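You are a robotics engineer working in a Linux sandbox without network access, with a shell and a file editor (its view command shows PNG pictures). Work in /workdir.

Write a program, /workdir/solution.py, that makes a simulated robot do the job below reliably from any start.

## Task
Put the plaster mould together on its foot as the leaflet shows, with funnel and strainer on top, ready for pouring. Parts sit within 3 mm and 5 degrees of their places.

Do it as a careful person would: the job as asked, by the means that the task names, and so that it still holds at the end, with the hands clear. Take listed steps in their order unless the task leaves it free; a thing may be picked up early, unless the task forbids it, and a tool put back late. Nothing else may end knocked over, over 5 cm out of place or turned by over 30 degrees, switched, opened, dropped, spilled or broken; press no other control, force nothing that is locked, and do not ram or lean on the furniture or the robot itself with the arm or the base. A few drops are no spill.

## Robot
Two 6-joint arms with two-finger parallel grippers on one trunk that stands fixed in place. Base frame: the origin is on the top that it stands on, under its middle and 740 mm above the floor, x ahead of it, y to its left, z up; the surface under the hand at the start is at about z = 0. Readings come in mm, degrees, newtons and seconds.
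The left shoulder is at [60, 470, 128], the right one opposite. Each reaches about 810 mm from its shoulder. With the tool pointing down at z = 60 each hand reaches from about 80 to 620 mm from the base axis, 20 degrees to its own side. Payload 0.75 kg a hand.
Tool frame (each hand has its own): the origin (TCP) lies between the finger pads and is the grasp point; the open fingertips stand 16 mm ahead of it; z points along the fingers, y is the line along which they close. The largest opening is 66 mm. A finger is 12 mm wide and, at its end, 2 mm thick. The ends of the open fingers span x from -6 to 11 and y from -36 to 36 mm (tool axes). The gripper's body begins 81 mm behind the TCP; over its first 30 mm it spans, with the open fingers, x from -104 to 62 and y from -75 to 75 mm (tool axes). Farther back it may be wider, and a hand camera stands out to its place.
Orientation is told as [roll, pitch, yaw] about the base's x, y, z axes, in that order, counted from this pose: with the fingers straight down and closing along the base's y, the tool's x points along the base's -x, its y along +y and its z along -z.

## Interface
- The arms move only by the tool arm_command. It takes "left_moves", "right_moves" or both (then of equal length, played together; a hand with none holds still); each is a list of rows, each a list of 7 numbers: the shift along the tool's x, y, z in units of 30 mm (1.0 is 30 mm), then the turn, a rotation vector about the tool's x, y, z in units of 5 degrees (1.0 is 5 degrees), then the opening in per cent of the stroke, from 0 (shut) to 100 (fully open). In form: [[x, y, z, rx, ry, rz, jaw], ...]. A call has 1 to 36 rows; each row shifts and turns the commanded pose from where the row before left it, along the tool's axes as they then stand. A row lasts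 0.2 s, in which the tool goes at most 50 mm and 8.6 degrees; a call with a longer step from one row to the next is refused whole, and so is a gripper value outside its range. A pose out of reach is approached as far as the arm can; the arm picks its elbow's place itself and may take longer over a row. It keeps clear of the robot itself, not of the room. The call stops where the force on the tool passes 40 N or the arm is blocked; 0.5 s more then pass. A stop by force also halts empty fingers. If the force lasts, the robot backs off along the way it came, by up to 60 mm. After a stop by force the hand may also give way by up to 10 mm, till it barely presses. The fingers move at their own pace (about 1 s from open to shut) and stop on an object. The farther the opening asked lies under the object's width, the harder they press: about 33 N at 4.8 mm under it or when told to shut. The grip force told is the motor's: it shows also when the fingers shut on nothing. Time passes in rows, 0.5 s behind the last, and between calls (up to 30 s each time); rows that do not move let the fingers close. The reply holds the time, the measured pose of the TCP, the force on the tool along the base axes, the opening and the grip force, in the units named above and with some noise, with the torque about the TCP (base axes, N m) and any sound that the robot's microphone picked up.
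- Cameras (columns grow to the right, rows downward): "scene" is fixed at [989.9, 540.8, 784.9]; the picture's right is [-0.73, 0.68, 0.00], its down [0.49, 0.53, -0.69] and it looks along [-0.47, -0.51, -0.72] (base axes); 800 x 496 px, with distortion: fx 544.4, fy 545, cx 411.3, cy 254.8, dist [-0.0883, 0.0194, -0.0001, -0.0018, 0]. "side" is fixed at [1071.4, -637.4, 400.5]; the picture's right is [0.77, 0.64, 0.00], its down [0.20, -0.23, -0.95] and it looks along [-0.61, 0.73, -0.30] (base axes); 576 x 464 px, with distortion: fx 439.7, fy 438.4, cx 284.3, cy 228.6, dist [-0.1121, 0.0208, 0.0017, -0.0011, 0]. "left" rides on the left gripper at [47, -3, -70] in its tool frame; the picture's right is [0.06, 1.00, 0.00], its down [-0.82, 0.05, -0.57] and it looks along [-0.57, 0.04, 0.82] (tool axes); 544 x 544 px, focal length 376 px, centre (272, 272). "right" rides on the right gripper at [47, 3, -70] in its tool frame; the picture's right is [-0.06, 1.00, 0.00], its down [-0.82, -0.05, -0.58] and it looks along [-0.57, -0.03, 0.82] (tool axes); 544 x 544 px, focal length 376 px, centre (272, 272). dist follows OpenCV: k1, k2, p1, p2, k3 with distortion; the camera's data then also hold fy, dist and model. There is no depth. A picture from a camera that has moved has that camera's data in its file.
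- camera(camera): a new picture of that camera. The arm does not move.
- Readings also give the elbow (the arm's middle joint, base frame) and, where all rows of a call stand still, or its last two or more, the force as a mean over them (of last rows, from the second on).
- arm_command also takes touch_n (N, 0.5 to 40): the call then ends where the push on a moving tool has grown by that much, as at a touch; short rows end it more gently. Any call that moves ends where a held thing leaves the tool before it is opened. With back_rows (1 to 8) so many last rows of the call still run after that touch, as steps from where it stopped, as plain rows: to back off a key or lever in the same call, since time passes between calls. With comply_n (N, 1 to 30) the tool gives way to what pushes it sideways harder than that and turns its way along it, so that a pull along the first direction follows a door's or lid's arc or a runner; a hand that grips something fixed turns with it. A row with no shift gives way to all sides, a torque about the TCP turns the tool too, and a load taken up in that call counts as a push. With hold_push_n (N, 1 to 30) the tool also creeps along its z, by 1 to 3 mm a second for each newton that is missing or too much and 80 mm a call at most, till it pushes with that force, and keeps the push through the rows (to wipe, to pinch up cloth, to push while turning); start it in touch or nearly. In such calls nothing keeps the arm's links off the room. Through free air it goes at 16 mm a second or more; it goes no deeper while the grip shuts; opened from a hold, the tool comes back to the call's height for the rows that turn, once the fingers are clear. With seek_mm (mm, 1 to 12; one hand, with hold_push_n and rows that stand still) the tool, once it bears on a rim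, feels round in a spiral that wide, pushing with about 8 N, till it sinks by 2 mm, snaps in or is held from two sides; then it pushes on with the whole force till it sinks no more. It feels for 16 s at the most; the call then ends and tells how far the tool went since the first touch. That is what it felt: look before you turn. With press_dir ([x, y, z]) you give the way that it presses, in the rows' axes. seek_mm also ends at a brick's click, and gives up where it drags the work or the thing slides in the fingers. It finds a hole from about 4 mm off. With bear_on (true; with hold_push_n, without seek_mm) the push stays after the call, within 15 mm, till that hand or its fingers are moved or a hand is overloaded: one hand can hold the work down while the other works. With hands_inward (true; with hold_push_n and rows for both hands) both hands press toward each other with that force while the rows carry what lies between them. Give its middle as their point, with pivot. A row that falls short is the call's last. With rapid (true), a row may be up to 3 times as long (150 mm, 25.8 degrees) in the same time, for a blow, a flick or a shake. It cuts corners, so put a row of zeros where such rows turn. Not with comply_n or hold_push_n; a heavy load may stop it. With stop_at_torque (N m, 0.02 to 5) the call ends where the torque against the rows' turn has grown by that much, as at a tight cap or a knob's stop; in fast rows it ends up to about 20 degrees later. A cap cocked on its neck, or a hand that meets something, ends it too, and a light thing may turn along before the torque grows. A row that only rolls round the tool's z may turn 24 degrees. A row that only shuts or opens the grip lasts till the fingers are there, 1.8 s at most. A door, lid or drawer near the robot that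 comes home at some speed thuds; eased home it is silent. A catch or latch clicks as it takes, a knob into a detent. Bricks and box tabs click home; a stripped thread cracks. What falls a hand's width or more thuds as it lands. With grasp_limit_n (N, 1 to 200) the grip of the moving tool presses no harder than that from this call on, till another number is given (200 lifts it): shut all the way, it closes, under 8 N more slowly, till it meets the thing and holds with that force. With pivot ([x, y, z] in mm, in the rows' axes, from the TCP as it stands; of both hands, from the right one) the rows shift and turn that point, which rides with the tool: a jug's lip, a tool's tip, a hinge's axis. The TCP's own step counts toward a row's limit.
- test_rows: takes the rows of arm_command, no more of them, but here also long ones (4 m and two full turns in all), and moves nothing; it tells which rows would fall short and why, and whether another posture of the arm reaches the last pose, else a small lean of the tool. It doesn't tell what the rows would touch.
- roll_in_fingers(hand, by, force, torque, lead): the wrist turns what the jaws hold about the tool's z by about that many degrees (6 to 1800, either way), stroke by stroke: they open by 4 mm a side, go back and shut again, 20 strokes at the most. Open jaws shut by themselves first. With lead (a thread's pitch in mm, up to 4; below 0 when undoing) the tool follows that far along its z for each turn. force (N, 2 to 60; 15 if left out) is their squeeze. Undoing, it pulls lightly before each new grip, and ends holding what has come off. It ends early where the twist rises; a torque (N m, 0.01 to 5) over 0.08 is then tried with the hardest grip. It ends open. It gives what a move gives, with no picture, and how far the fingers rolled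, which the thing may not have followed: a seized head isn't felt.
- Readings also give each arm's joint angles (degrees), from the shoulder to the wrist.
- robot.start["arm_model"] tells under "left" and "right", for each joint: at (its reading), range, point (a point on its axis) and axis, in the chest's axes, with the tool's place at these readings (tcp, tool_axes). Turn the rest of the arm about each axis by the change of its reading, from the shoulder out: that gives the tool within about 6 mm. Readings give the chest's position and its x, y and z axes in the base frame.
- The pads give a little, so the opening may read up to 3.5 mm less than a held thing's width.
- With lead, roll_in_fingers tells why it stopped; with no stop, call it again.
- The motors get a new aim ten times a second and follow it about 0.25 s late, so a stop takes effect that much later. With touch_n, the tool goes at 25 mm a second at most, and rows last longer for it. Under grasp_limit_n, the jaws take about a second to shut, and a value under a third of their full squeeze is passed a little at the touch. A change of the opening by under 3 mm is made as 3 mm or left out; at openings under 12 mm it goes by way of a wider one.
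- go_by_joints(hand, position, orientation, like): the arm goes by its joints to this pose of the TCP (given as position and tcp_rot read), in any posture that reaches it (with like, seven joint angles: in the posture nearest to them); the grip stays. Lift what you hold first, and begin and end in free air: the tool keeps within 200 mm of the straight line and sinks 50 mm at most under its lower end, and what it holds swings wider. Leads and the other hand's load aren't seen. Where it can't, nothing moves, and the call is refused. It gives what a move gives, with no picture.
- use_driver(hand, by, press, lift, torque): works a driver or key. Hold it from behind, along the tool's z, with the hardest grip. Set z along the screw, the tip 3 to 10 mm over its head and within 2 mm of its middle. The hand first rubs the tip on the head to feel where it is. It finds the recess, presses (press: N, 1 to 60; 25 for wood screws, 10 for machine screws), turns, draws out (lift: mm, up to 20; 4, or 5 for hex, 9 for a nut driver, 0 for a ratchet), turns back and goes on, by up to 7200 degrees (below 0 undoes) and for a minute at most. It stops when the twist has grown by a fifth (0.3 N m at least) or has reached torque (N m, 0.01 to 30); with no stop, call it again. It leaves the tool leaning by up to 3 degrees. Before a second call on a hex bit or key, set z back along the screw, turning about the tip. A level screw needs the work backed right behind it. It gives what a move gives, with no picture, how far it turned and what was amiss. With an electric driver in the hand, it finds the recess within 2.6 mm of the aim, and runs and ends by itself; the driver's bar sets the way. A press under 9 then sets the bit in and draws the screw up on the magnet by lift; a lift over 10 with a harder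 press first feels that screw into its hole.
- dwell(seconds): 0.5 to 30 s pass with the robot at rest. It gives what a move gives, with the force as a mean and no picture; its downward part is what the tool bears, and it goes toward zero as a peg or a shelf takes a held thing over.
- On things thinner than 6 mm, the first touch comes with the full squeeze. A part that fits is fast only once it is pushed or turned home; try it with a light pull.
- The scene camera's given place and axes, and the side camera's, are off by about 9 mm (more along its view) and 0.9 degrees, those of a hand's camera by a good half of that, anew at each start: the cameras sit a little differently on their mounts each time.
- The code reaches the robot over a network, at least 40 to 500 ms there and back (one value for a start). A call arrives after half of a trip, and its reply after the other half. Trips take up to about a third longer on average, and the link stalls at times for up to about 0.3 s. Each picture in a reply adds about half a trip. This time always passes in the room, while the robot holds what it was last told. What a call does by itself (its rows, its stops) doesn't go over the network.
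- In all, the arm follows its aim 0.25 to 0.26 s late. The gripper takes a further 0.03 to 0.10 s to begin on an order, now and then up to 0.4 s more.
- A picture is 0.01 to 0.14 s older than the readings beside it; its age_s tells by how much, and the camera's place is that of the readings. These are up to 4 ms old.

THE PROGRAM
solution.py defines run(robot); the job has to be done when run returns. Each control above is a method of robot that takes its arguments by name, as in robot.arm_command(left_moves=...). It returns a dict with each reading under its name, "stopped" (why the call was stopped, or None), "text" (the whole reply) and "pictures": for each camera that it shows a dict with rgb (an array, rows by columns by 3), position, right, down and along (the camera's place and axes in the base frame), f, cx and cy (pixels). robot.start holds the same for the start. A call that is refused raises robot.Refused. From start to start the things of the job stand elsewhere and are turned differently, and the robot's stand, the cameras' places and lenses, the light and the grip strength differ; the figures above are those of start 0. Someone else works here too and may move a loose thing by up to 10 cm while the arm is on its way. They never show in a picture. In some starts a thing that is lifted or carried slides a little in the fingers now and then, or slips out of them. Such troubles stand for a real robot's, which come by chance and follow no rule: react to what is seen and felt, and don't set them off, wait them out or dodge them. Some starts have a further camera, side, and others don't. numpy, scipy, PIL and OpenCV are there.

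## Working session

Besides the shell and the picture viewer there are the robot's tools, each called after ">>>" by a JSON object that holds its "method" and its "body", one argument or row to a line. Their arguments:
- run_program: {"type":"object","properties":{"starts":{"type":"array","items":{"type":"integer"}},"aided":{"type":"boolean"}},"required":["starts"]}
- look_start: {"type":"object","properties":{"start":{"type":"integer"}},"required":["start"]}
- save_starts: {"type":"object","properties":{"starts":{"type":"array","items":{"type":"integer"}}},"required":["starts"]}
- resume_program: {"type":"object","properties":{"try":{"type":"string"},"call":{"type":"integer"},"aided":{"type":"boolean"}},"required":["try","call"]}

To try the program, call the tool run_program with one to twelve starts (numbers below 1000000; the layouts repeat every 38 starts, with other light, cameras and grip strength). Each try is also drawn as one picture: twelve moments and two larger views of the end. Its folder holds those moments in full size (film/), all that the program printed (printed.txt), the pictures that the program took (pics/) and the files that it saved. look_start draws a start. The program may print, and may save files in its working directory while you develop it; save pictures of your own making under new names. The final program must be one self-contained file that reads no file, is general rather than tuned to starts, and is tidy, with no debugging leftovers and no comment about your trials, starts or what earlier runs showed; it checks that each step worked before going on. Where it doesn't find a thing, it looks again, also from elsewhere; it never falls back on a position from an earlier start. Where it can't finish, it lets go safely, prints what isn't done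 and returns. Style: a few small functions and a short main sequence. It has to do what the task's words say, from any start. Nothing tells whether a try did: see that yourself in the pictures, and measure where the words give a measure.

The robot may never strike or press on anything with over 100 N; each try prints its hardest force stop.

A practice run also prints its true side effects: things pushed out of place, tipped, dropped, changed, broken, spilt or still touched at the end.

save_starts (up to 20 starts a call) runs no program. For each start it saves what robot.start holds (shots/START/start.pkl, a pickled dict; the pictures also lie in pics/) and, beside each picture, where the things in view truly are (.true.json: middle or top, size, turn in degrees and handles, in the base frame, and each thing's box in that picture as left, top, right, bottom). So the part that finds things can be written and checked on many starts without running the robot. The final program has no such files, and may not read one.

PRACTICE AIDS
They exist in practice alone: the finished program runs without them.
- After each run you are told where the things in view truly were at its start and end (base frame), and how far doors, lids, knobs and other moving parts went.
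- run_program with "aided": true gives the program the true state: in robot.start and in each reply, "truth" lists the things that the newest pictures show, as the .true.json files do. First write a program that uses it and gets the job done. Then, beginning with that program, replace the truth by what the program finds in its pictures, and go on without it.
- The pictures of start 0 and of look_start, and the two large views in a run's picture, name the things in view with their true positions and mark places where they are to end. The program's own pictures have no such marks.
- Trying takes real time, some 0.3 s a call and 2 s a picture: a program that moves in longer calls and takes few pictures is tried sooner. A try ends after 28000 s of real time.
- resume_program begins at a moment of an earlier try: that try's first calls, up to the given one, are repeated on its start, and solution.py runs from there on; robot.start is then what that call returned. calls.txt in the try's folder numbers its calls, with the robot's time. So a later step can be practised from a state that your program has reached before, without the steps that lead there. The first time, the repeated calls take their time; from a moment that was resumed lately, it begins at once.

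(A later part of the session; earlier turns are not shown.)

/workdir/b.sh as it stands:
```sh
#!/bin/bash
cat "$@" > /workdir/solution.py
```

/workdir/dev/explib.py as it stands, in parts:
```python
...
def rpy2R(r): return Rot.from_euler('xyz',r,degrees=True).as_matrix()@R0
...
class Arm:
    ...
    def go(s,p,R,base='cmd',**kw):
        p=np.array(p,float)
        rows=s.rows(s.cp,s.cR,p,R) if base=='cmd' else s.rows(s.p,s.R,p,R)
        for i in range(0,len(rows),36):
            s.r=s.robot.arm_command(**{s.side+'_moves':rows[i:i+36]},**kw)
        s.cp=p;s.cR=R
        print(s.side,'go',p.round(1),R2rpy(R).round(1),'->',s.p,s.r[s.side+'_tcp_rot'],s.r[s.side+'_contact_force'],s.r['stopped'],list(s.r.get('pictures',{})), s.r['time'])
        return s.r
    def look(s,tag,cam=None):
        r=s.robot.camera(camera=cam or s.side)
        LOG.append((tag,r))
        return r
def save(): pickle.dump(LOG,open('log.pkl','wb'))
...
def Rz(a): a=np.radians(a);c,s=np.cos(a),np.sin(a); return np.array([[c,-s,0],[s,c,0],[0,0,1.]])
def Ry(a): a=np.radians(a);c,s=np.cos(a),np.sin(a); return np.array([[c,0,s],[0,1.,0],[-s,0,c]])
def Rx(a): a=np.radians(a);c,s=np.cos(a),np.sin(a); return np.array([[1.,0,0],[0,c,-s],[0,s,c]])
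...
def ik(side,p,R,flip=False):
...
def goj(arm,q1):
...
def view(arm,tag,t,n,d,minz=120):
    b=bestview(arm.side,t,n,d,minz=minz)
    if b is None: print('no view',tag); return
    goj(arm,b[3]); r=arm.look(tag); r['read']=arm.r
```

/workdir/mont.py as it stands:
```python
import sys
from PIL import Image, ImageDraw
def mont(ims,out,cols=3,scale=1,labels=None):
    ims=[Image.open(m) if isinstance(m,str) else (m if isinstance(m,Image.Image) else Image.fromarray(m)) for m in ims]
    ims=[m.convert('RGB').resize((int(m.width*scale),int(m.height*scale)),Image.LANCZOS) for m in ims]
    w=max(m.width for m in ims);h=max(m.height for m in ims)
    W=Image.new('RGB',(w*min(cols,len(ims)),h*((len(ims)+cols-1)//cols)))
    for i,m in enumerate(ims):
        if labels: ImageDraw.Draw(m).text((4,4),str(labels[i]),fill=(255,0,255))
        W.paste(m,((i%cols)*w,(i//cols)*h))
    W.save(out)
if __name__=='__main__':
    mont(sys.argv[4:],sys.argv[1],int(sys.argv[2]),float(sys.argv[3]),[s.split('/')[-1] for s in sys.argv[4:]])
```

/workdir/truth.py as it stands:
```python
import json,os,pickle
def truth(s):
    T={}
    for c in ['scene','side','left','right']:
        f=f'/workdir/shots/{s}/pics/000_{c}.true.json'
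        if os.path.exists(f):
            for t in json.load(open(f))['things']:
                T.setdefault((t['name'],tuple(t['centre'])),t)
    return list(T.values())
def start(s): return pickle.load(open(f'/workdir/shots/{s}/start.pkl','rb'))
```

View /workdir/v/a.png

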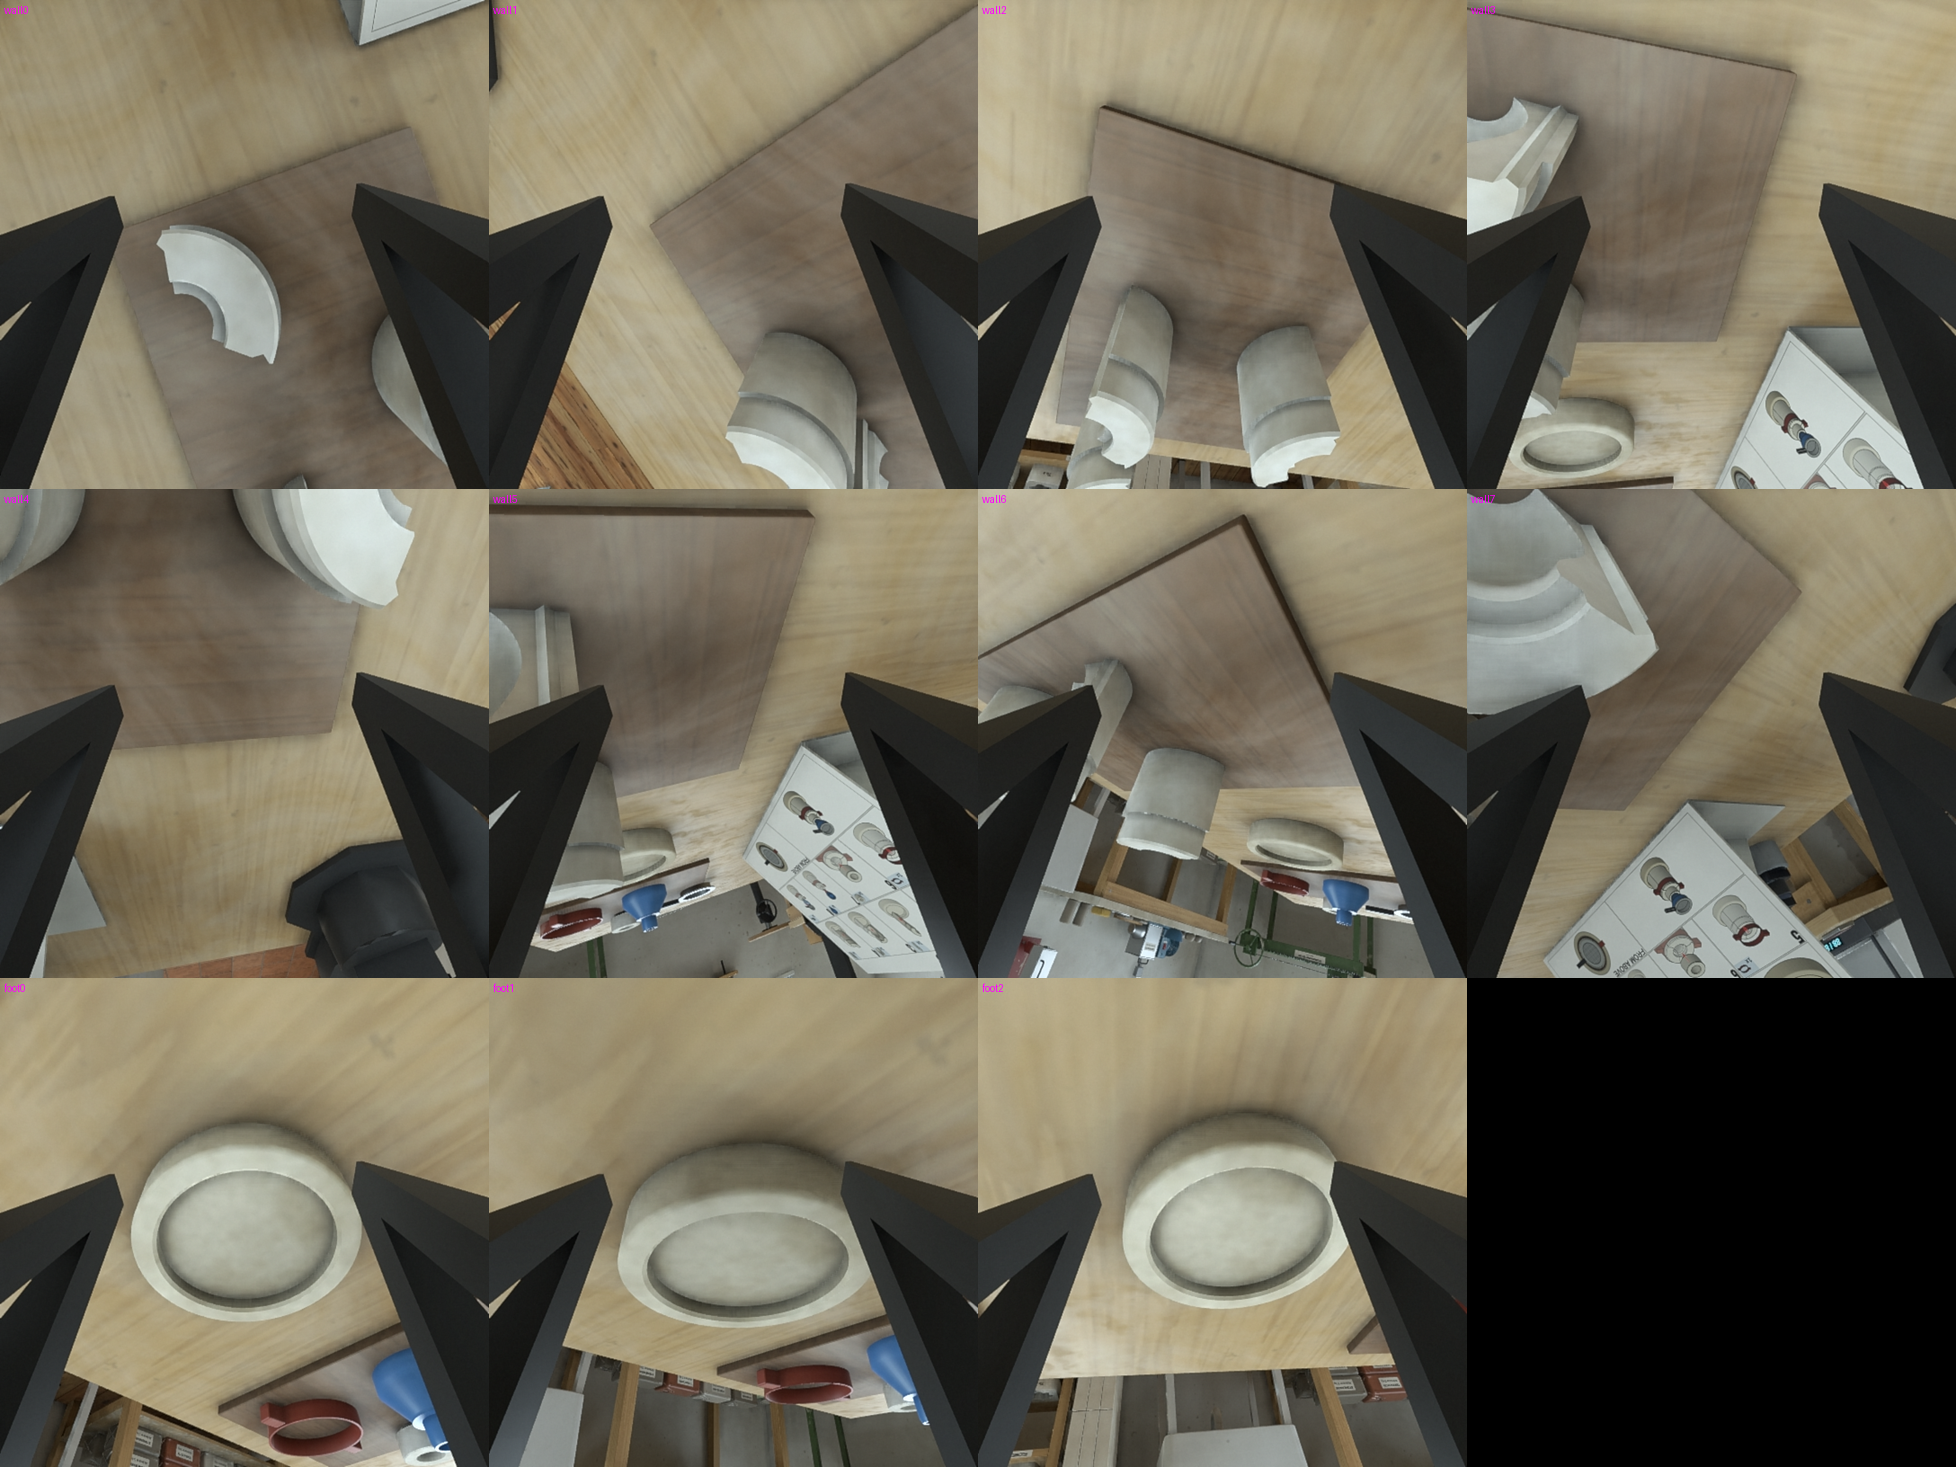

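View /workdir/v/b.png

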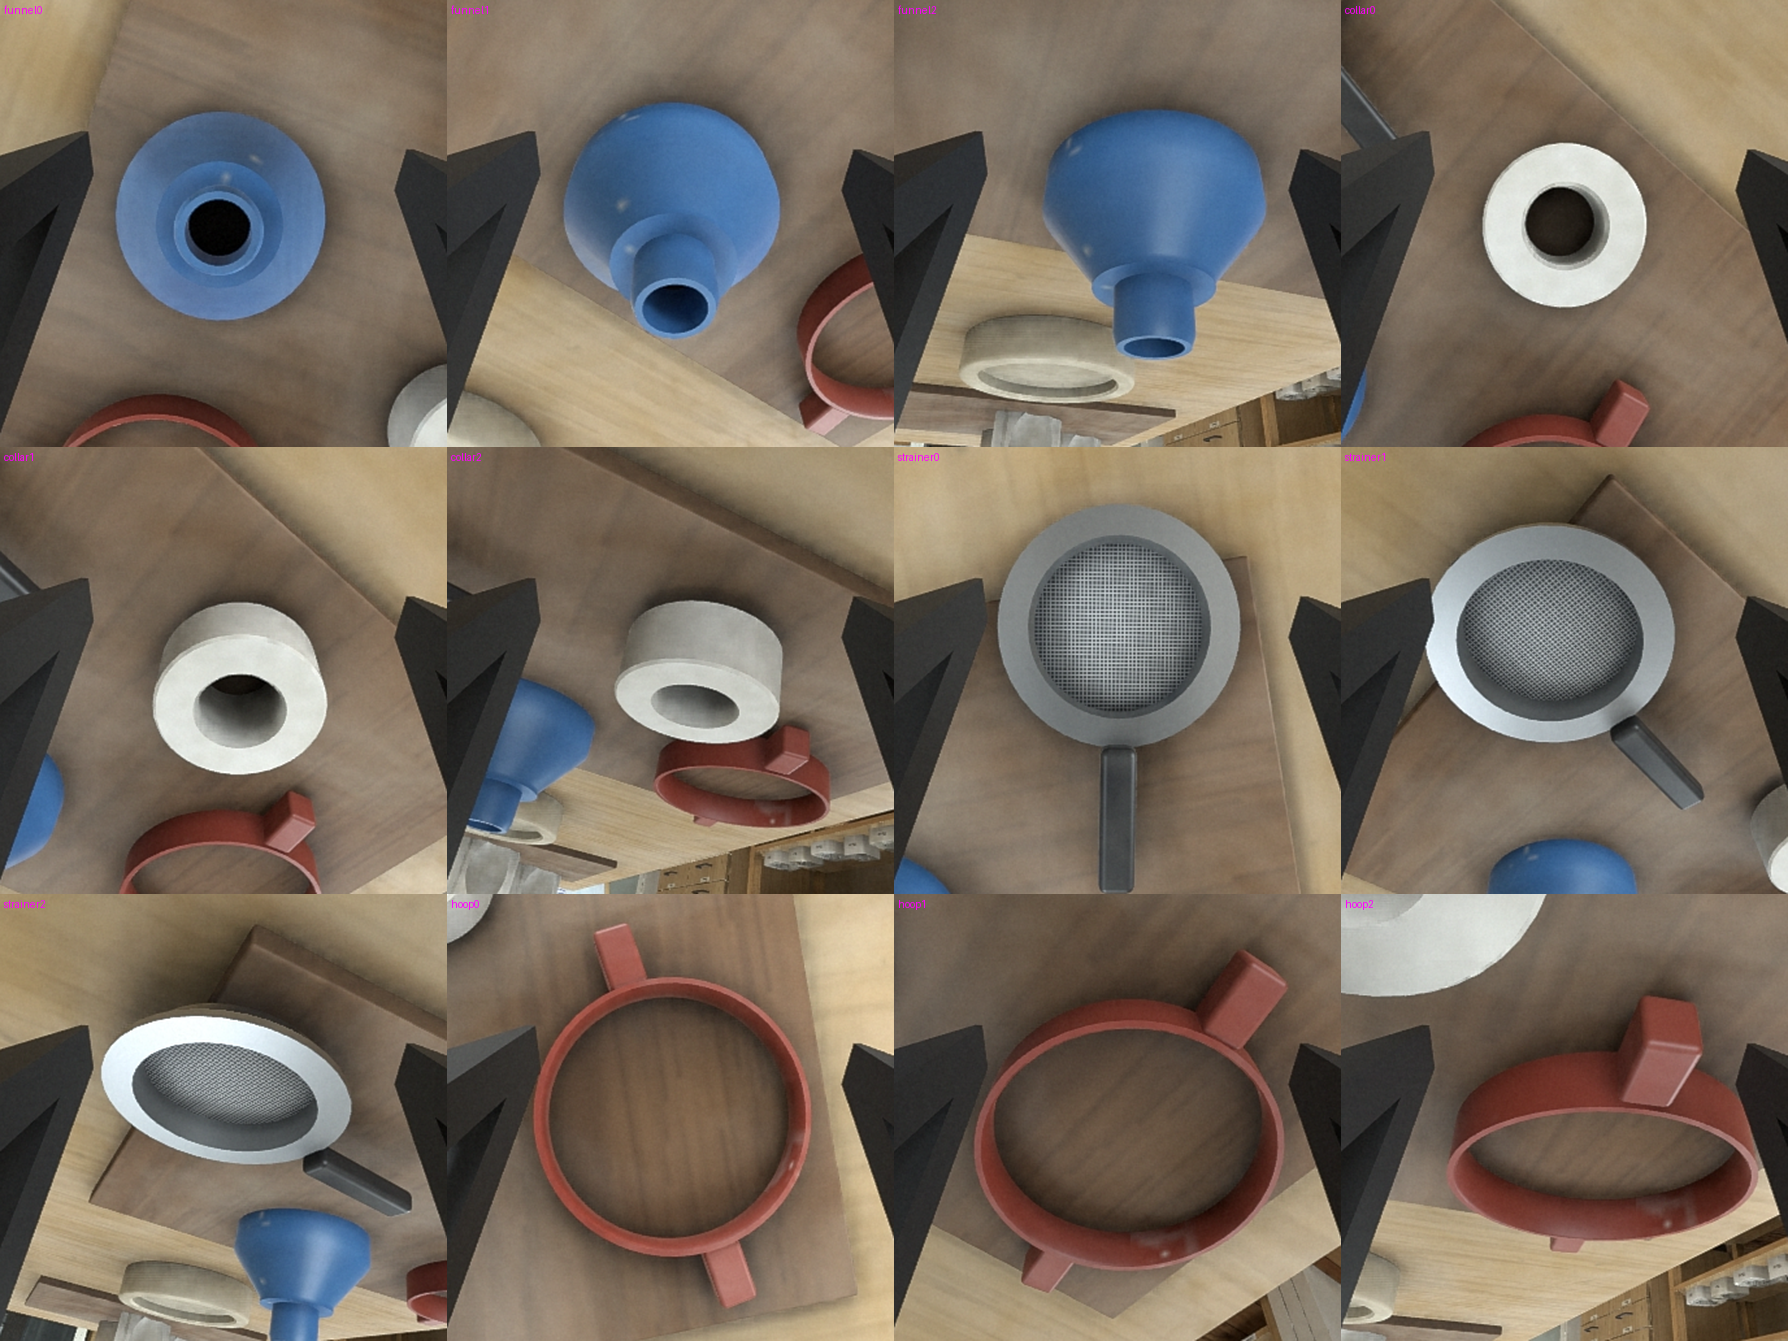

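```bash
cd /workdir && cat > dev/e1.py <<'E'
def run(robot):
    L=Arm(robot,'left');Rr=Arm(robot,'right')
    Rr.go([380,-330,260],rpy2R([0,0,0]))
    L.go([380,260,300],rpy2R([0,0,0]))
    def d(az,el): 
        az,el=np.radians([az,el]); return [np.cos(az)*np.cos(el),np.sin(az)*np.cos(el),np.sin(el)]
    def wall(near):
        tr=robot.camera(camera='scene')['truth']
        return np.array(min((t['centre'] for t in tr if t['name']=='mould wall'),key=lambda c:np.linalg.norm(np.subtract(c,near))))
    t=wall([394,-347,55])
    view(Rr,'pre',t,d(180,80),220,125); view(Rr,'pre2',t,d(180,70),190,125)
    t=wall(t)
    for i,(az,el,dist) in enumerate([(180,89,170),(110,60,190),(200,50,190),(245,40,200),(290,50,180),(290,30,210),(335,45,190),(20,55,190)]):
        view(Rr,'wall%d'%i,t,d(az,el),dist,125)
    t=wall([558,-479,21])
    Rr.go(Rr.cp+[0,0,50],Rr.cR)
    for i,(az,el,dist) in enumerate([(180,89,160),(90,50,160),(180,45,160),(250,40,160),(200,65,150)]):
        view(Rr,'lying%d'%i,t,d(az,el),dist,105)
    Rr.go(Rr.cp+[0,0,100],Rr.cR)
    goj(Rr,ik('right',[350,-130,170],rpy2R([0,0,20])))
    goj(L,ik('left',[330,130,170],rpy2R([0,0,-20])))
    for j in (100,75,50,25,0):
        for a in (L,Rr):
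            a.jaw=j; a.go(a.cp,a.cR); a.r=robot.dwell(seconds=1); r=a.look('jaw%s%d'%(a.side,j)); r['read']=a.r
    L.jaw=100; Rr.jaw=60
    goj(L,ik('left',[380,250,250],rpy2R([0,0,-20])))
    for i,rpy in enumerate([(0,-40,60),(0,-40,10),(0,-70,60),(30,-50,0)]):
        Rr.go([430,-30,170],rpy2R(rpy))
        view(L,'grip%d'%i,Rr.cp-Rr.cR[:,2]*25,d(110,25),230,100)
    save()
E
./b.sh dev/explib.py dev/e1.py
```

```text
(no output)
```

>>> {"method": "run_program", "body": {
  "starts": [16],
  "aided": true
}}

```text
start 16: the program ran to its end; ended at 127 s after 81 calls; force stops 0; side effects: none; picture: runs/007_start16/film.png
truly, at the start (base frame, mm): mould foot middle [470.0, -10.0, 15.0], turned 90.0 degrees; mould wall middle [558.0, -479.0, 21.0], turned 159.0 degrees; mould wall middle [497.0, -249.0, 55.0], turned -170.0 degrees; mould wall middle [394.0, -347.0, 55.0], turned 50.0 degrees; mould hoop middle [590.0, 245.0, 19.0], turned 100.0 degrees; pouring collar middle [510.0, 350.0, 25.0], turned 90.0 degrees; slip funnel middle [460.0, 225.0, 42.0], turned 180.0 degrees; slip strainer middle [384.0, 372.0, 21.0], turned 65.0 degrees; mould leaflet middle [173.0, -4.0, 133.0], turned 90.0 degrees; mould fittings board middle [495.0, 280.0, 5.0], turned 90.0 degrees; mould wall board middle [495.0, -300.0, 5.0], turned 90.0 degrees
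truly, at the end (base frame, mm): mould foot middle [470.0, -10.0, 15.0], turned 90.0 degrees; mould wall middle [558.0, -479.0, 21.0], turned 159.0 degrees; mould wall middle [497.0, -249.0, 55.0], turned -170.0 degrees; mould wall middle [394.0, -347.0, 55.0], turned 50.0 degrees; mould hoop middle [590.0, 245.0, 19.0], turned 100.0 degrees; pouring collar middle [510.0, 350.0, 25.0], turned 90.0 degrees; slip funnel middle [460.0, 225.0, 42.0], turned 180.0 degrees; slip strainer middle [384.0, 372.0, 21.0], turned 65.0 degrees; mould leaflet middle [173.0, -4.0, 133.0], turned 90.0 degrees; mould wall board middle [495.0, -300.0, 5.0], turned 90.0 degrees; mould fittings board middle [495.0, 280.0, 5.0], turned 90.0 degrees
6.4, 11.6, 15.8] [0.5, 0.0, -5.4] None [] 59.2
right goj [ 350. -130.  170.] [-0.  0. 20.] -> [ 350.6 -128.   163.8] [-0.2, 1.0, 20.4] [9.2, 11.8, 2.0] None 62.6
left goj [330. 130. 170.] [  0.   0. -20.] -> [329.5 130.9 175. ] [-0.2, -0.7, -19.9] [0.8, -0.7, 3.9] None 64.9
left go [330. 130. 170.] [  0.   0. -20.] -> [329.7 130.7 174.3] [-0.2, -0.7, -19.9] [-0.3, -0.9, 4.4] None [] 66.1
right go [ 350. -130.  170.] [-0.  0. 20.] -> [ 350.5 -128.8  164.3] [-0.3, 0.9, 20.4] [6.9, 8.0, 0.7] None [] 70.1
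left go [330. 130. 170.] [  0.   0. -20.] -> [329.5 131.1 172.5] [0.0, -0.5, -19.9] [-1.8, 2.3, 1.6] None [] 74.1
right go [ 350. -130.  170.] [-0.  0. 20.] -> [ 350.3 -128.7  165.2] [-0.1, 0.7, 20.3] [8.0, 9.4, 2.7] None [] 78.1
left go [330. 130. 170.] [  0.   0. -20.] -> [329.4 131.2 171.3] [0.0, -0.4, -19.9] [-1.3, 0.5, 1.8] None [] 82.1
right go [ 350. -130.  170.] [-0.  0. 20.] -> [ 350.6 -129.5  165.7] [-0.2, 0.5, 20.3] [0.4, 0.7, -2.2] None [] 86.2
left go [330. 130. 170.] [  0.   0. -20.] -> [329.6 131.1 170.4] [0.1, -0.4, -19.9] [2.0, -1.0, 2.0] None [] 90.2
right go [ 350. -130.  170.] [-0.  0. 20.] -> [ 350.3 -129.3  166.6] [-0.1, 0.5, 20.3] [3.2, 3.9, -0.5] None [] 94.5
left go [330. 130. 170.] [  0.   0. -20.] -> [329.3 131.3 169.8] [0.1, -0.3, -19.9] [-1.5, 2.4, 0.3] None [] 98.6
right go [ 350. -130.  170.] [-0.  0. 20.] -> [ 351.  -130.   167.3] [-0.2, 0.4, 20.3] [3.0, 3.9, 1.4] None [] 102.9
left goj [380. 250. 250.] [  0.   0. -20.] -> [381.1 250.7 241.3] [0.4, 0.8, -19.9] [1.3, -1.5, -4.9] None 107.5
right go [430. -30. 170.] [ -0. -40.  60.] -> [428.6 -29.4 172.7] [0.0, -39.8, 60.1] [-1.5, -1.0, 2.5] None [] 110.1
left goj [377.   80.7 249.6] [ 21.9 -26.  -92.1] -> [376.8  81.9 248.9] [21.6, -25.9, -91.7] [5.0, -5.6, 3.4] None 113.4
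right go [430. -30. 170.] [ -0. -40.  10.] -> [428.3 -30.2 169.9] [0.3, -39.7, 10.0] [-6.1, -11.5, -2.9] None [] 116.5
left goj [369.2  91.9 249.6] [ 21.9 -26.  -92.1] -> [370.   90.8 244.4] [21.5, -25.2, -91.9] [7.3, -9.4, 3.2] None 117.6
right go [430. -30. 170.] [ -0. -70.  60.] -> [431.4 -28.1 161.9] [6.0, -60.8, 41.5] [5.9, 9.5, -4.9] None [] 120.7
left goj [373.3  74.3 239. ] [ 21.9 -26.  -92.1] -> [370.6  78.8 238.3] [21.8, -25.5, -92.1] [-6.1, 7.6, -2.7] None 121.9
right go [430. -30. 170.] [ 30. -50.  -0.] -> [428.9 -31.9 170.8] [22.6, -43.6, -7.1] [-5.6, -10.6, -1.4] None [] 124.8
left goj [368.4  82.2 244.3] [ 21.9 -26.  -92.1] -> [370.2  79.4 238.2] [21.7, -25.4, -92.0] [8.1, -9.7, 1.6] None 126.1
```

```bash
cd /workdir && python3 -c "
import pickle
from mont import mont
L=pickle.load(open('runs/007_start16/log.pkl','rb'))
A=[x for x in L if x[0][:4] in('wall','lyin')][:12]
B=[x for x in L if x[0][:4] in('grip','jawl')][1:]
mont([list(r['pictures'].values())[0]['rgb'][100:460,92:452] for t,r in A],'v/a.png',4,1.3,[t for t,r in A])
mont([list(r['pictures'].values())[0]['rgb'] for t,r in B],'v/b.png',4,.85,[t for t,r in B])
print([(t,r['read']['left_width']) for t,r in B])
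"
```

```text
[('jawleft75', 50.0), ('jawleft50', 33.1), ('jawleft25', 16.0), ('jawleft0', 0.0), ('grip0', 65.9), ('grip1', 65.9), ('grip2', 65.9), ('grip3', 65.9)]
```

View /workdir/v/a.png

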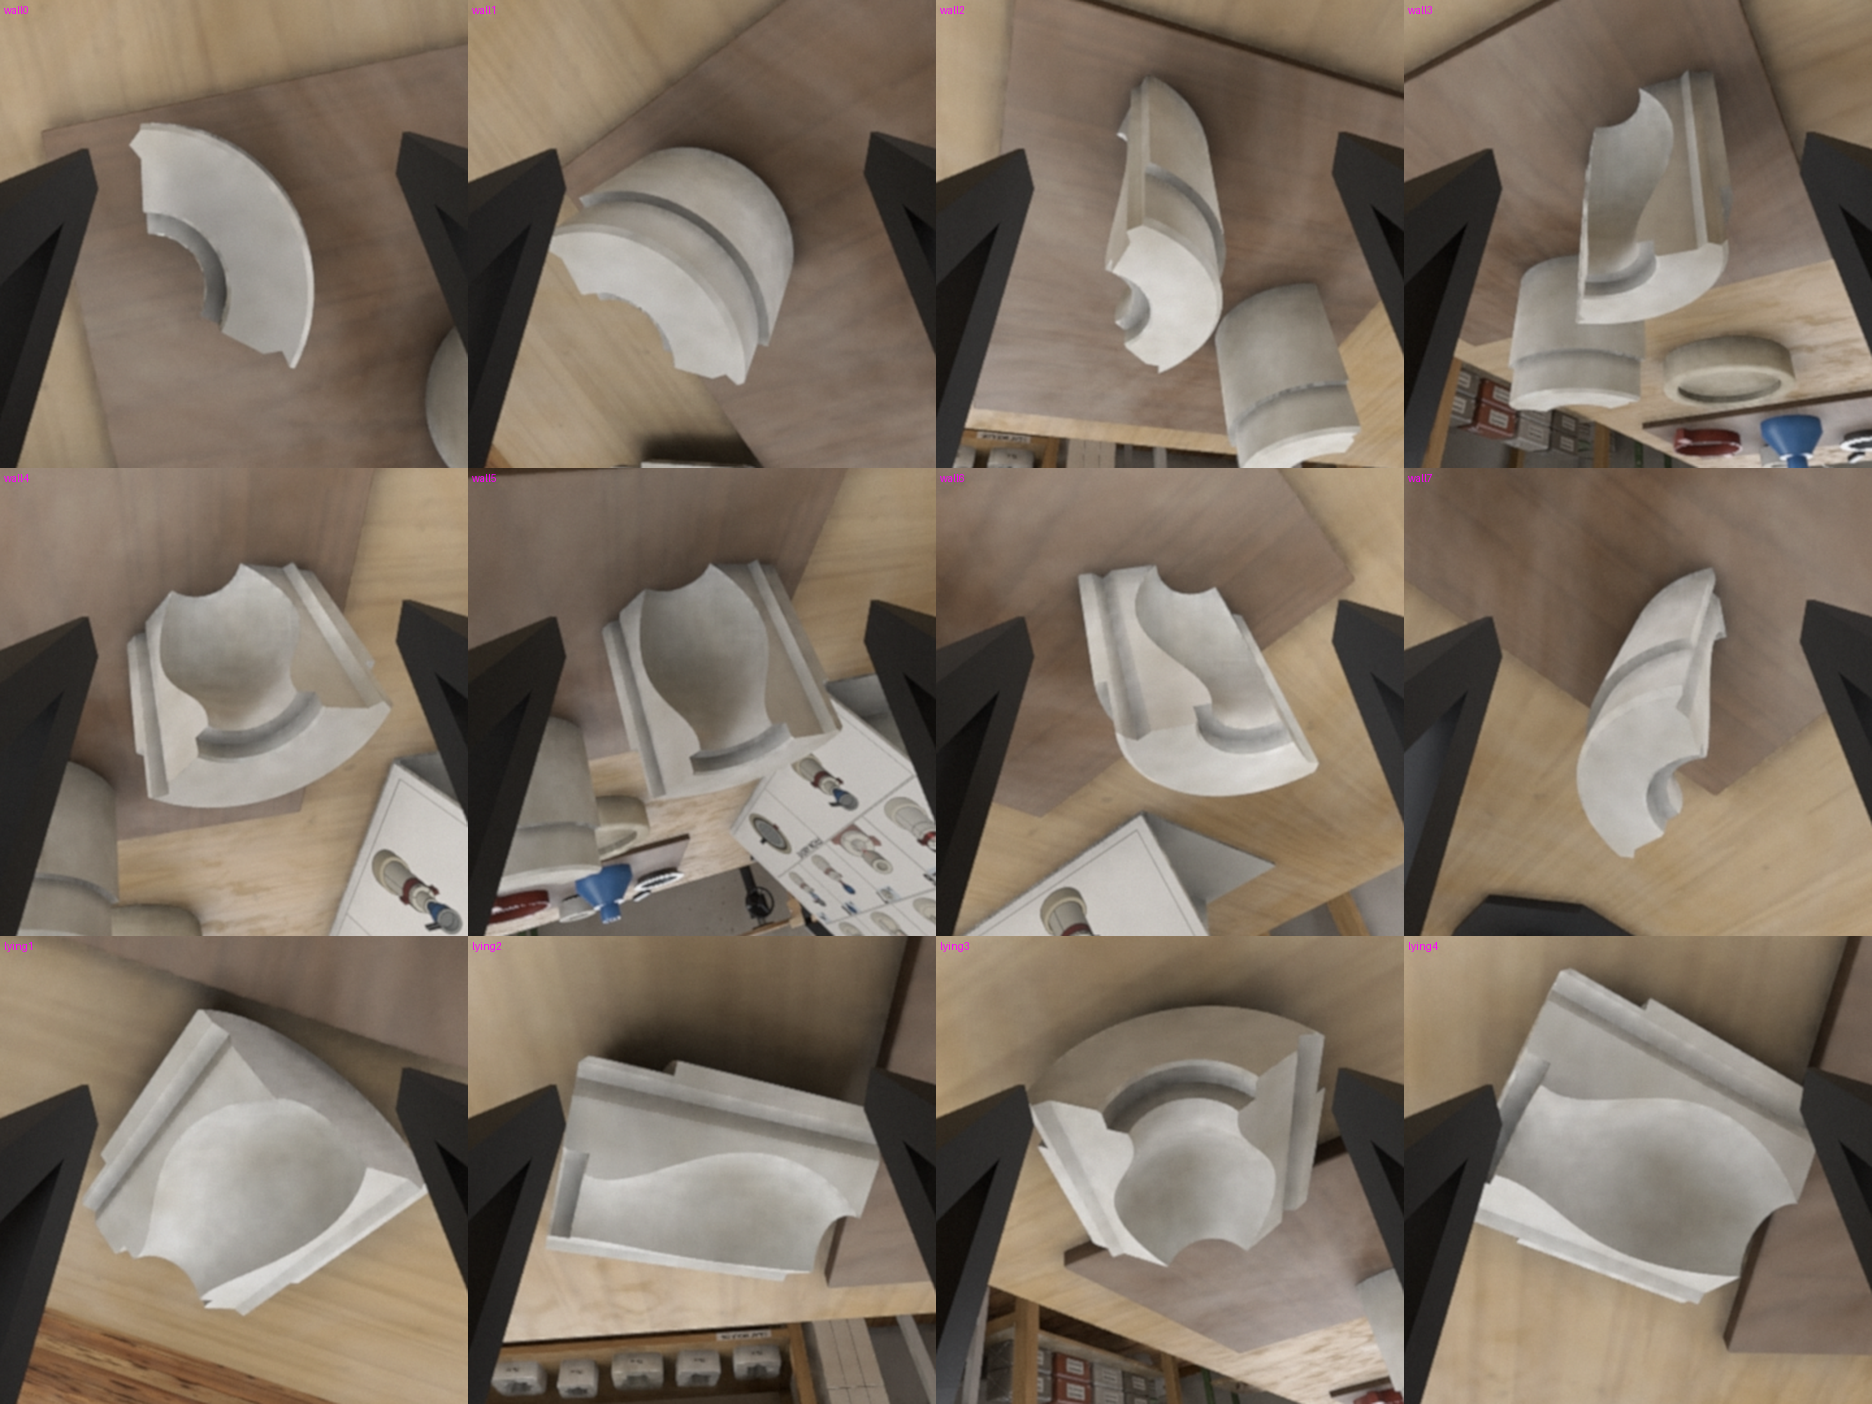

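View /workdir/v/b.png

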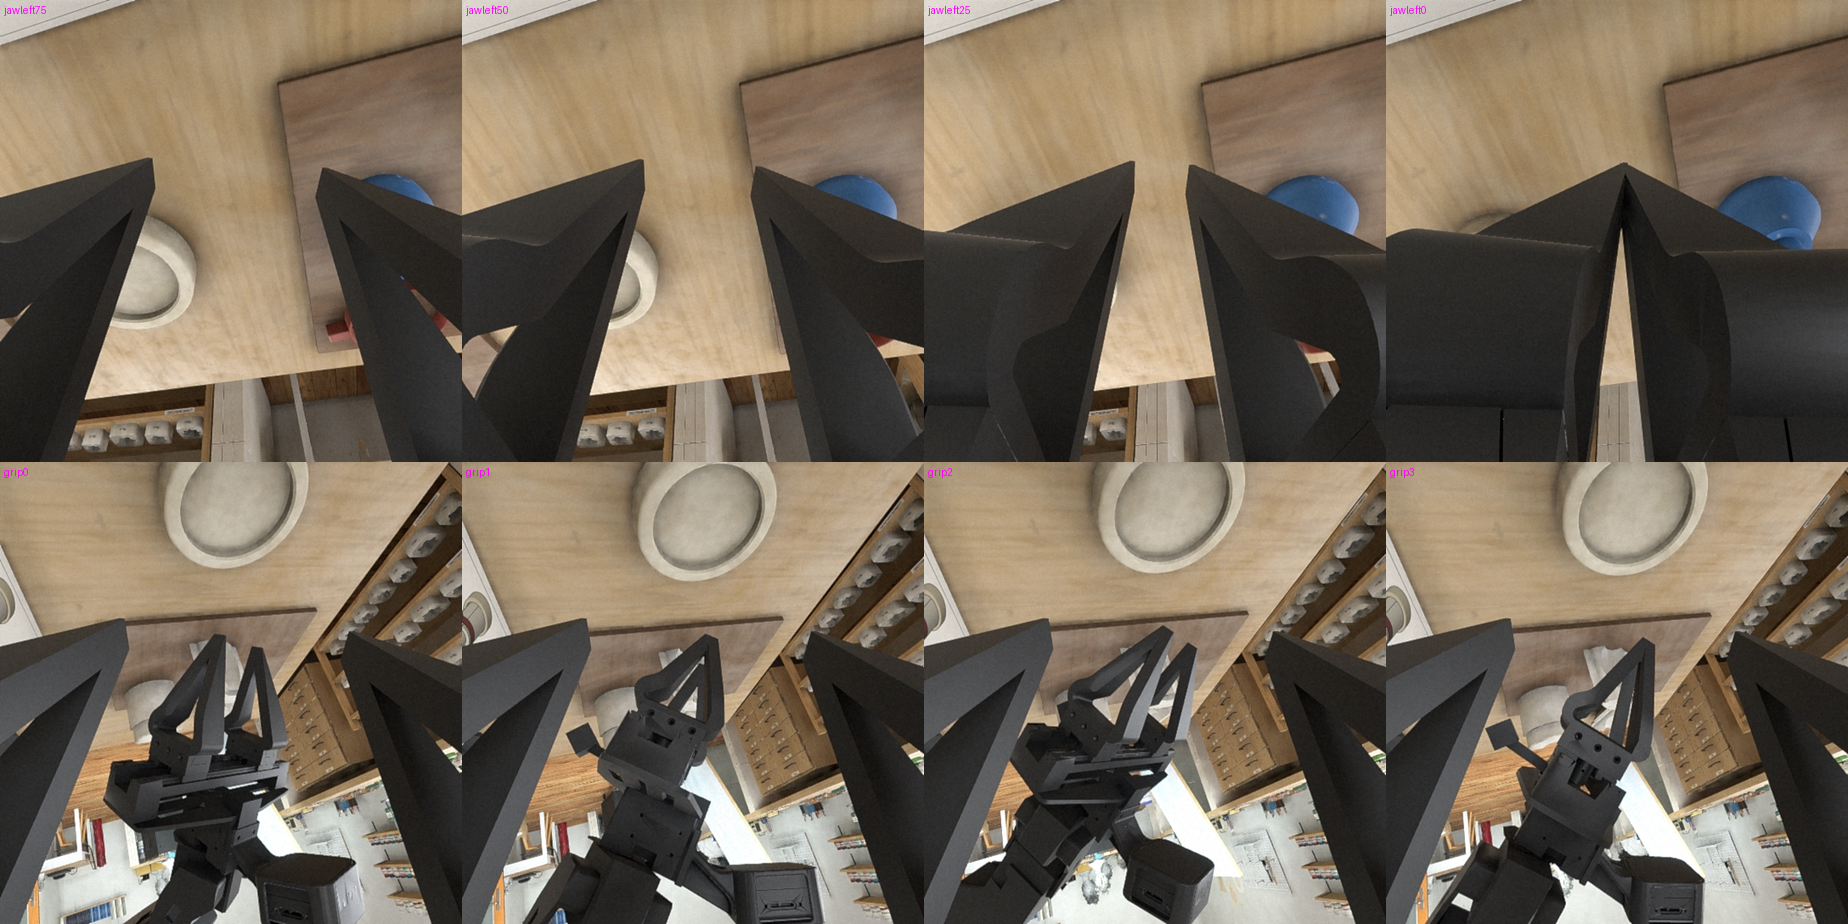

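```bash
cd /workdir && cat > dev/geo.py <<'E'
"""Offline bundle fitting of part geometry."""
import numpy as np, cv2, pickle, sys
from scipy.spatial.transform import Rotation as Rot
from scipy.optimize import least_squares
from scipy.interpolate import PchipInterpolator
sys.path.insert(0,'/workdir'); from mont import mont
def T_(R=np.eye(3),p=(0,0,0)):
    T=np.eye(4);T[:3,:3]=R;T[:3,3]=p;return T
def ex(x): return T_(Rot.from_rotvec(x[3:6],degrees=True).as_matrix(),x[:3])
def ap(T,P): return P@T[:3,:3].T+T[:3,3]
inv=np.linalg.inv
def Rz(a): return Rot.from_euler('z',a,degrees=True).as_matrix()
class V:
    def __init__(s,p):
        s.rgb=p['rgb'];s.f=p['f'];s.c=np.array([p['cx'],p['cy']])-.5
        U,_,W=np.linalg.svd(np.column_stack([p['right'],p['down'],p['along']]));s.T=T_(U@W,p['position'])
        s.im=cv2.GaussianBlur(s.rgb.astype(np.float32),(0,0),.7)
        s.dark=cv2.dilate((cv2.GaussianBlur(s.rgb,(0,0),1.5).max(2)<62).astype(np.uint8),np.ones((9,9)))
    def pr(s,P): return P[...,:2]/P[...,2:]*s.f+s.c
    def peaks(s,uv,n,R,minstr=1.5):
        t=np.arange(-R-1,R+1.01,.5); tg=n[:,::-1]*[-1,1]
        S=0
        for o in(-1.5,-.5,.5,1.5):
            q=(uv[:,None]+n[:,None]*t[None,:,None]+tg[:,None]*o).astype(np.float32)
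            S=S+cv2.remap(s.im,q[...,0],q[...,1],cv2.INTER_CUBIC,borderMode=cv2.BORDER_REPLICATE)/4
        G=np.linalg.norm(S[:,2:]-S[:,:-2],axis=2)/np.sqrt(3); t=t[1:-1]
        a,b,c=G[:,:-2],G[:,1:-1],G[:,2:]
        pk=(b>a)&(b>=c)&(b>minstr)
        off=t[1:-1]+.25*(a-c)/np.minimum(a-2*b+c,-1e-6)
        sc=np.where(pk,np.sqrt(b)*np.exp(-.5*(off/(R*.6))**2),0); k=sc.argmax(1); i=np.arange(len(k))
        return off[i,k],np.where(sc[i,k]>0,b[i,k],0)
def circ(r,z,a0=0,a1=360,n=60):
    a=np.radians(np.linspace(a0,a1,n+1)); a=(a[1:]+a[:-1])/2
    return np.column_stack([r*np.cos(a),r*np.sin(a),z+0*a]),np.column_stack([-np.sin(a),np.cos(a),0*a])
def line(a,b,n=12):
    a,b=np.array(a,float),np.array(b,float);t=(np.arange(n)+.5)[:,None]/n
    return a+(b-a)*t,np.tile((b-a)/np.linalg.norm(b-a),(n,1))
def silh(p,q,eye,n=12,lim=None):
    p,q=np.array(p,float),np.array(q,float);d=q-p;nr,nz=d[1],-d[0]
    c=(nr*p[0]+nz*(p[1]-eye[2]))/(nr*np.hypot(eye[0],eye[1]))
    out=[]
    for sg in(-1,1):
        a=np.arctan2(eye[1],eye[0])+sg*np.arccos(np.clip(c,-1,1))
        P,D=line([p[0]*np.cos(a),p[0]*np.sin(a),p[1]],[q[0]*np.cos(a),q[0]*np.sin(a),q[1]],n)
        if abs(c)>=1 or (lim and not 1<np.degrees(a)%360<lim-1): P=P*0+[0,0,-500]
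        out.append((P,D))
    return out
def box(lo,hi,n=8):
    out=[];B=[lo,hi]
    for ax in range(3):
        for i in(0,1):
            for j in(0,1):
                a=np.zeros(3);a[(ax+1)%3]=B[i][(ax+1)%3];a[(ax+2)%3]=B[j][(ax+2)%3];b=a.copy();a[ax]=lo[ax];b[ax]=hi[ax];out.append(line(a,b,n))
    return out
def solid(profile,sector=False,boxes=()):
    m=np.zeros((440,320),np.uint8);cv2.fillPoly(m,[np.round((np.array(profile)+[0,5])*4*16).astype(np.int32)],1,shift=4)
    D=cv2.distanceTransform(m,cv2.DIST_L2,3)/4
    def ins(P):
        r=np.hypot(P[...,0],P[...,1]);I=D[np.clip(((P[...,2]+5)*4+.5).astype(int),0,439),np.clip((r*4+.5).astype(int),0,319)]>.45
        if sector:
            v=np.maximum(0,1-abs(r-sector[0])/sector[1])*sector[2]
            I&=(P[...,1]>.3+v)&(P[...,0]*.866+P[...,1]*.5>.3-v)
        for lo,hi in boxes: I|=((P>np.array(lo)+.3)&(P<np.array(hi)-.3)).all(-1)
        return I
    return ins
def visible(P,eye,ins):
    d=eye-P;d/=np.linalg.norm(d,axis=1)[:,None]
    return ~ins(P[:,None]+d[:,None]*np.arange(.7,150,.7)[None,:,None]).any(1)&(P[:,2]>-400)
def cat(E): return np.vstack([e[0] for e in E]),np.vstack([e[1] for e in E])
def bundle(model,par,free,views,Ms,sched,usedark=True,verbose=True):
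    "Ms: part->camera transforms"
    par=dict(par);Ms=list(Ms)
    for R,geo in sched:
        obs=[]
        for v,M in zip(views,Ms):
            eye=inv(M)[:3,3];E,ins=model(par,eye);P,D=cat(E);ok=visible(P,eye,ins)
            uv=v.pr(ap(M,P));t=v.pr(ap(M,P+D*.1))-uv;L=np.linalg.norm(t,axis=1);t/=L[:,None]+1e-9;n=t[:,::-1]*[-1,1]
            ok&=(uv>4).all(1)&(uv<539).all(1)&(L>.04)
            ij=np.clip(uv,0,543).astype(int)
            if usedark: ok&=v.dark[ij[:,1],ij[:,0]]==0
            i=np.flatnonzero(ok);o,st=v.peaks(uv[i],n[i],R);k=st>0
            obs.append((i[k],uv[i[k]]+n[i[k]]*o[k,None],n[i[k]],np.minimum(st[k]/8,1)**.5,eye,i))
        fr=free if geo else []
        def res(x):
            p=dict(par);p.update({k:par[k]+x[j] for j,k in enumerate(fr)});r=[x[:len(fr)]*.3]
            for j,(v,M,(i,q,n,w,eye,_)) in enumerate(zip(views,Ms,obs)):
                dx=x[len(fr)+6*j:][:6]
                P=cat(model(p,eye,False))[0][i]
                r+=[((v.pr(ap(M@ex(dx),P))-q)*n).sum(1)*w,dx*.03]
            return np.concatenate(r)
        s=least_squares(res,np.zeros(len(fr)+6*len(views)),loss='cauchy',f_scale=R/5,max_nfev=8)
        par.update({k:par[k]+s.x[j] for j,k in enumerate(fr)});Ms=[M@ex(s.x[len(fr)+6*j:][:6]) for j,M in enumerate(Ms)]
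    if verbose: print('med',np.median(abs(s.fun)).round(3),{k:round(float(par[k]),2) for k in par})
    return par,Ms,obs
def shift(model,par,v,M,R=45):
    eye=inv(M)[:3,3];E,ins=model(par,eye);P,D=cat(E);ok=visible(P,eye,ins);P,D=P[ok],D[ok]
    uv=v.pr(ap(M,P));t=v.pr(ap(M,P+D*.1))-uv;t/=np.linalg.norm(t,axis=1)[:,None]+1e-9
    im=cv2.GaussianBlur(v.im,(0,0),2);gx=cv2.Sobel(im,-1,1,0);gy=cv2.Sobel(im,-1,0,1);best=(0,)
    for dx in range(-R,R+1,2):
        for dy in range(-R,R+1,2):
            ij=np.clip(uv+[dx,dy],0,543).astype(int)
            g=np.sqrt(np.linalg.norm(-gx[ij[:,1],ij[:,0]]*t[:,1:]+gy[ij[:,1],ij[:,0]]*t[:,:1],axis=1))
            best=max(best,((g*(1-v.dark[ij[:,1],ij[:,0]])).sum(),dx,dy))
    return ex([0,0,0,-np.degrees(best[2]/v.f),np.degrees(best[1]/v.f),0])@M
def draw(model,par,v,M,size=480,dots=True):
    eye=inv(M)[:3,3];E,ins=model(par,eye);P,D=cat(E);P=P[visible(P,eye,ins)];uv=v.pr(ap(M,P))
    c=(uv.min(0)+uv.max(0))/2;h=(uv.max(0)-uv.min(0)).max()/2+10;k=size/2/h
    im=cv2.warpAffine(v.rgb,np.array([[k,0,size/2-k*c[0]],[0,k,size/2-k*c[1]]]),(size,size),flags=cv2.INTER_CUBIC)
    if dots:
        for q in (uv-c)*k+size/2: cv2.circle(im,tuple(np.round(q*16).astype(int).tolist()),14,(0,255,0),-1,cv2.LINE_AA,4)
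    return im
def load(run,pre):
    return [(V(list(r['pictures'].values())[0]),r) for t,r in pickle.load(open(f'/workdir/runs/{run}/log.pkl','rb')) if t.startswith(pre)]
E
cat > dev/g_wall.py <<'E'
from geo import *
par=dict(R=50.3,zs=64.,R2=46.5,zc=87.,Rt=44.5,Ri=22.5,zi=88.5,Rr=21.,zr=83.,rn=17.,c70=14.,c55=21.,c42=28.,c30=30.,c15=27.,c0=18.,tr=41.,tw=4.,th=3.,gw=4.,gh=3.,gr=41.,gap=0.,Rb=50.3,R3=46.5)
def model(p,eye,full=True):
    g=type('G',(),p)
    zz=np.linspace(g.zr,0,15);from scipy.interpolate import CubicSpline
    cav=list(zip(CubicSpline([0,15,30,42,55,70,g.zr],[g.c0,g.c15,g.c30,g.c42,g.c55,g.c70,g.rn])(zz),zz))
    out=[(g.Rb,0),(g.R,g.zs),(g.R3,g.zs),(g.R2,g.zc),(g.Rt,90),(g.Ri,90),(g.Rr,g.zi),(g.Rr,g.zr)]
    prof=out+cav
    E=[circ(r,z,1,119,24) for r,z in [out[0],out[1],out[2],out[3],out[4],out[5],out[7],cav[0],cav[-1]]]
    E+=silh(out[0],out[1],eye,lim=120)+silh(out[2],out[3],eye,6,lim=120)
    for a,tr,tw,th,s in((0,g.gr,g.gw,g.gh,1),(120,g.tr,g.tw,g.th,-1)):
        f=lambda r,z,h=0: Rz(a)@[r,h+s*g.gap,z]
        for A,B,n in [(out[0],out[1],14),(out[2],out[3],6),(out[5],(tr-tw,90),6),(out[6],out[7],2),(out[7],cav[0],2),(cav[-1],(tr-tw,0),6),(out[1],out[2],1)]+[(A,B,2) for A,B in zip(cav,cav[1:])]: E.append(line(f(*A),f(*B),n))
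        E+=[line(f(tr-tw,0),f(tr-tw,90),16),line(f(tr,0,th),f(tr,90,th),16),line(f(tr+tw,0),f(tr+tw,85),16)]
        for z in(0,90): E+=[line(f(tr-tw,z),f(tr,z,th),3),line(f(tr+tw,z),f(tr,z,th),2)]
    return (E,solid(prof,(g.tr,g.tw,g.th))) if full else E
if __name__=='__main__':
    A=load('007_start16','wall');B=load('007_start16','lying')
    W=T_(Rz(50),[394,-347,55])@T_(p=[-12.5,-25,-45])
    views=[v for v,r in A];Ms=[shift(model,par,v,inv(v.T)@W) for v in views]
    best=None
    for yaw in (159,):
      Wl=T_(Rz(-106)@np.array([[0,0,1],[1,0,0],[0,1,0]])@Rz(-150),[558,-479,50])@T_(p=[0,0,-45])
    for v,r in B[1:]: views.append(v);Ms.append(shift(model,par,v,inv(v.T)@Wl))
    par,Ms,obs=bundle(model,par,list(par),views,Ms,[(12,0),(8,0),(5,0),(4,1),(3,1),(2.5,1),(2,1),(1.5,1)])
    pickle.dump((par,Ms),open('/workdir/dev/wall.pkl','wb'))
    mont([draw(model,par,v,M) for v,M in zip(views,Ms)],'/workdir/v/a.png',4)
    for v,M in zip(views[:8],Ms):
        D=inv(v.T)@W@inv(M);print(D[:3,3].round(1),Rot.from_matrix(D[:3,:3]).as_rotvec(degrees=True).round(1))
E
cd dev && time python3 g_wall.py
```

```text
med 0.22 {'R': 50.68, 'zs': 66.42, 'R2': 46.7, 'zc': 88.2, 'Rt': 44.6, 'Ri': 22.01, 'zi': 88.41, 'Rr': 20.19, 'zr': 83.27, 'rn': 16.29, 'c70': 15.61, 'c55': 22.04, 'c42': 30.45, 'c30': 31.5, 'c15': 27.76, 'c0': 17.55, 'tr': 40.63, 'tw': 3.78, 'th': 3.01, 'gw': 3.78, 'gh': 3.7, 'gr': 41.03, 'gap': 0.12, 'Rb': 50.83, 'R3': 46.74}
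[-6.8  1.8 -9.2] [1.  3.7 2.6]
[ -2.1  -1.8 -10.9] [0.7 0.9 2.3]
[  1.4  -1.5 -10. ] [-1.5  0.   3. ]
[-0.4 -0.3 -8.6] [-2.2 -1.5  1.6]
[ 0.4 -0.7 -7.1] [-2.3 -1.8  1. ]
[ -0.6 -36.   -0.9] [-10.7  -2.2   0.3]
[ 0.1  0.1 -7.3] [-1.3 -2.5  0.4]
[ -1.8   1.3 -11.3] [ 1.3 -2.   1.1]
real	2m13.213s
user	2m19.315s
sys	0m0.240s
```

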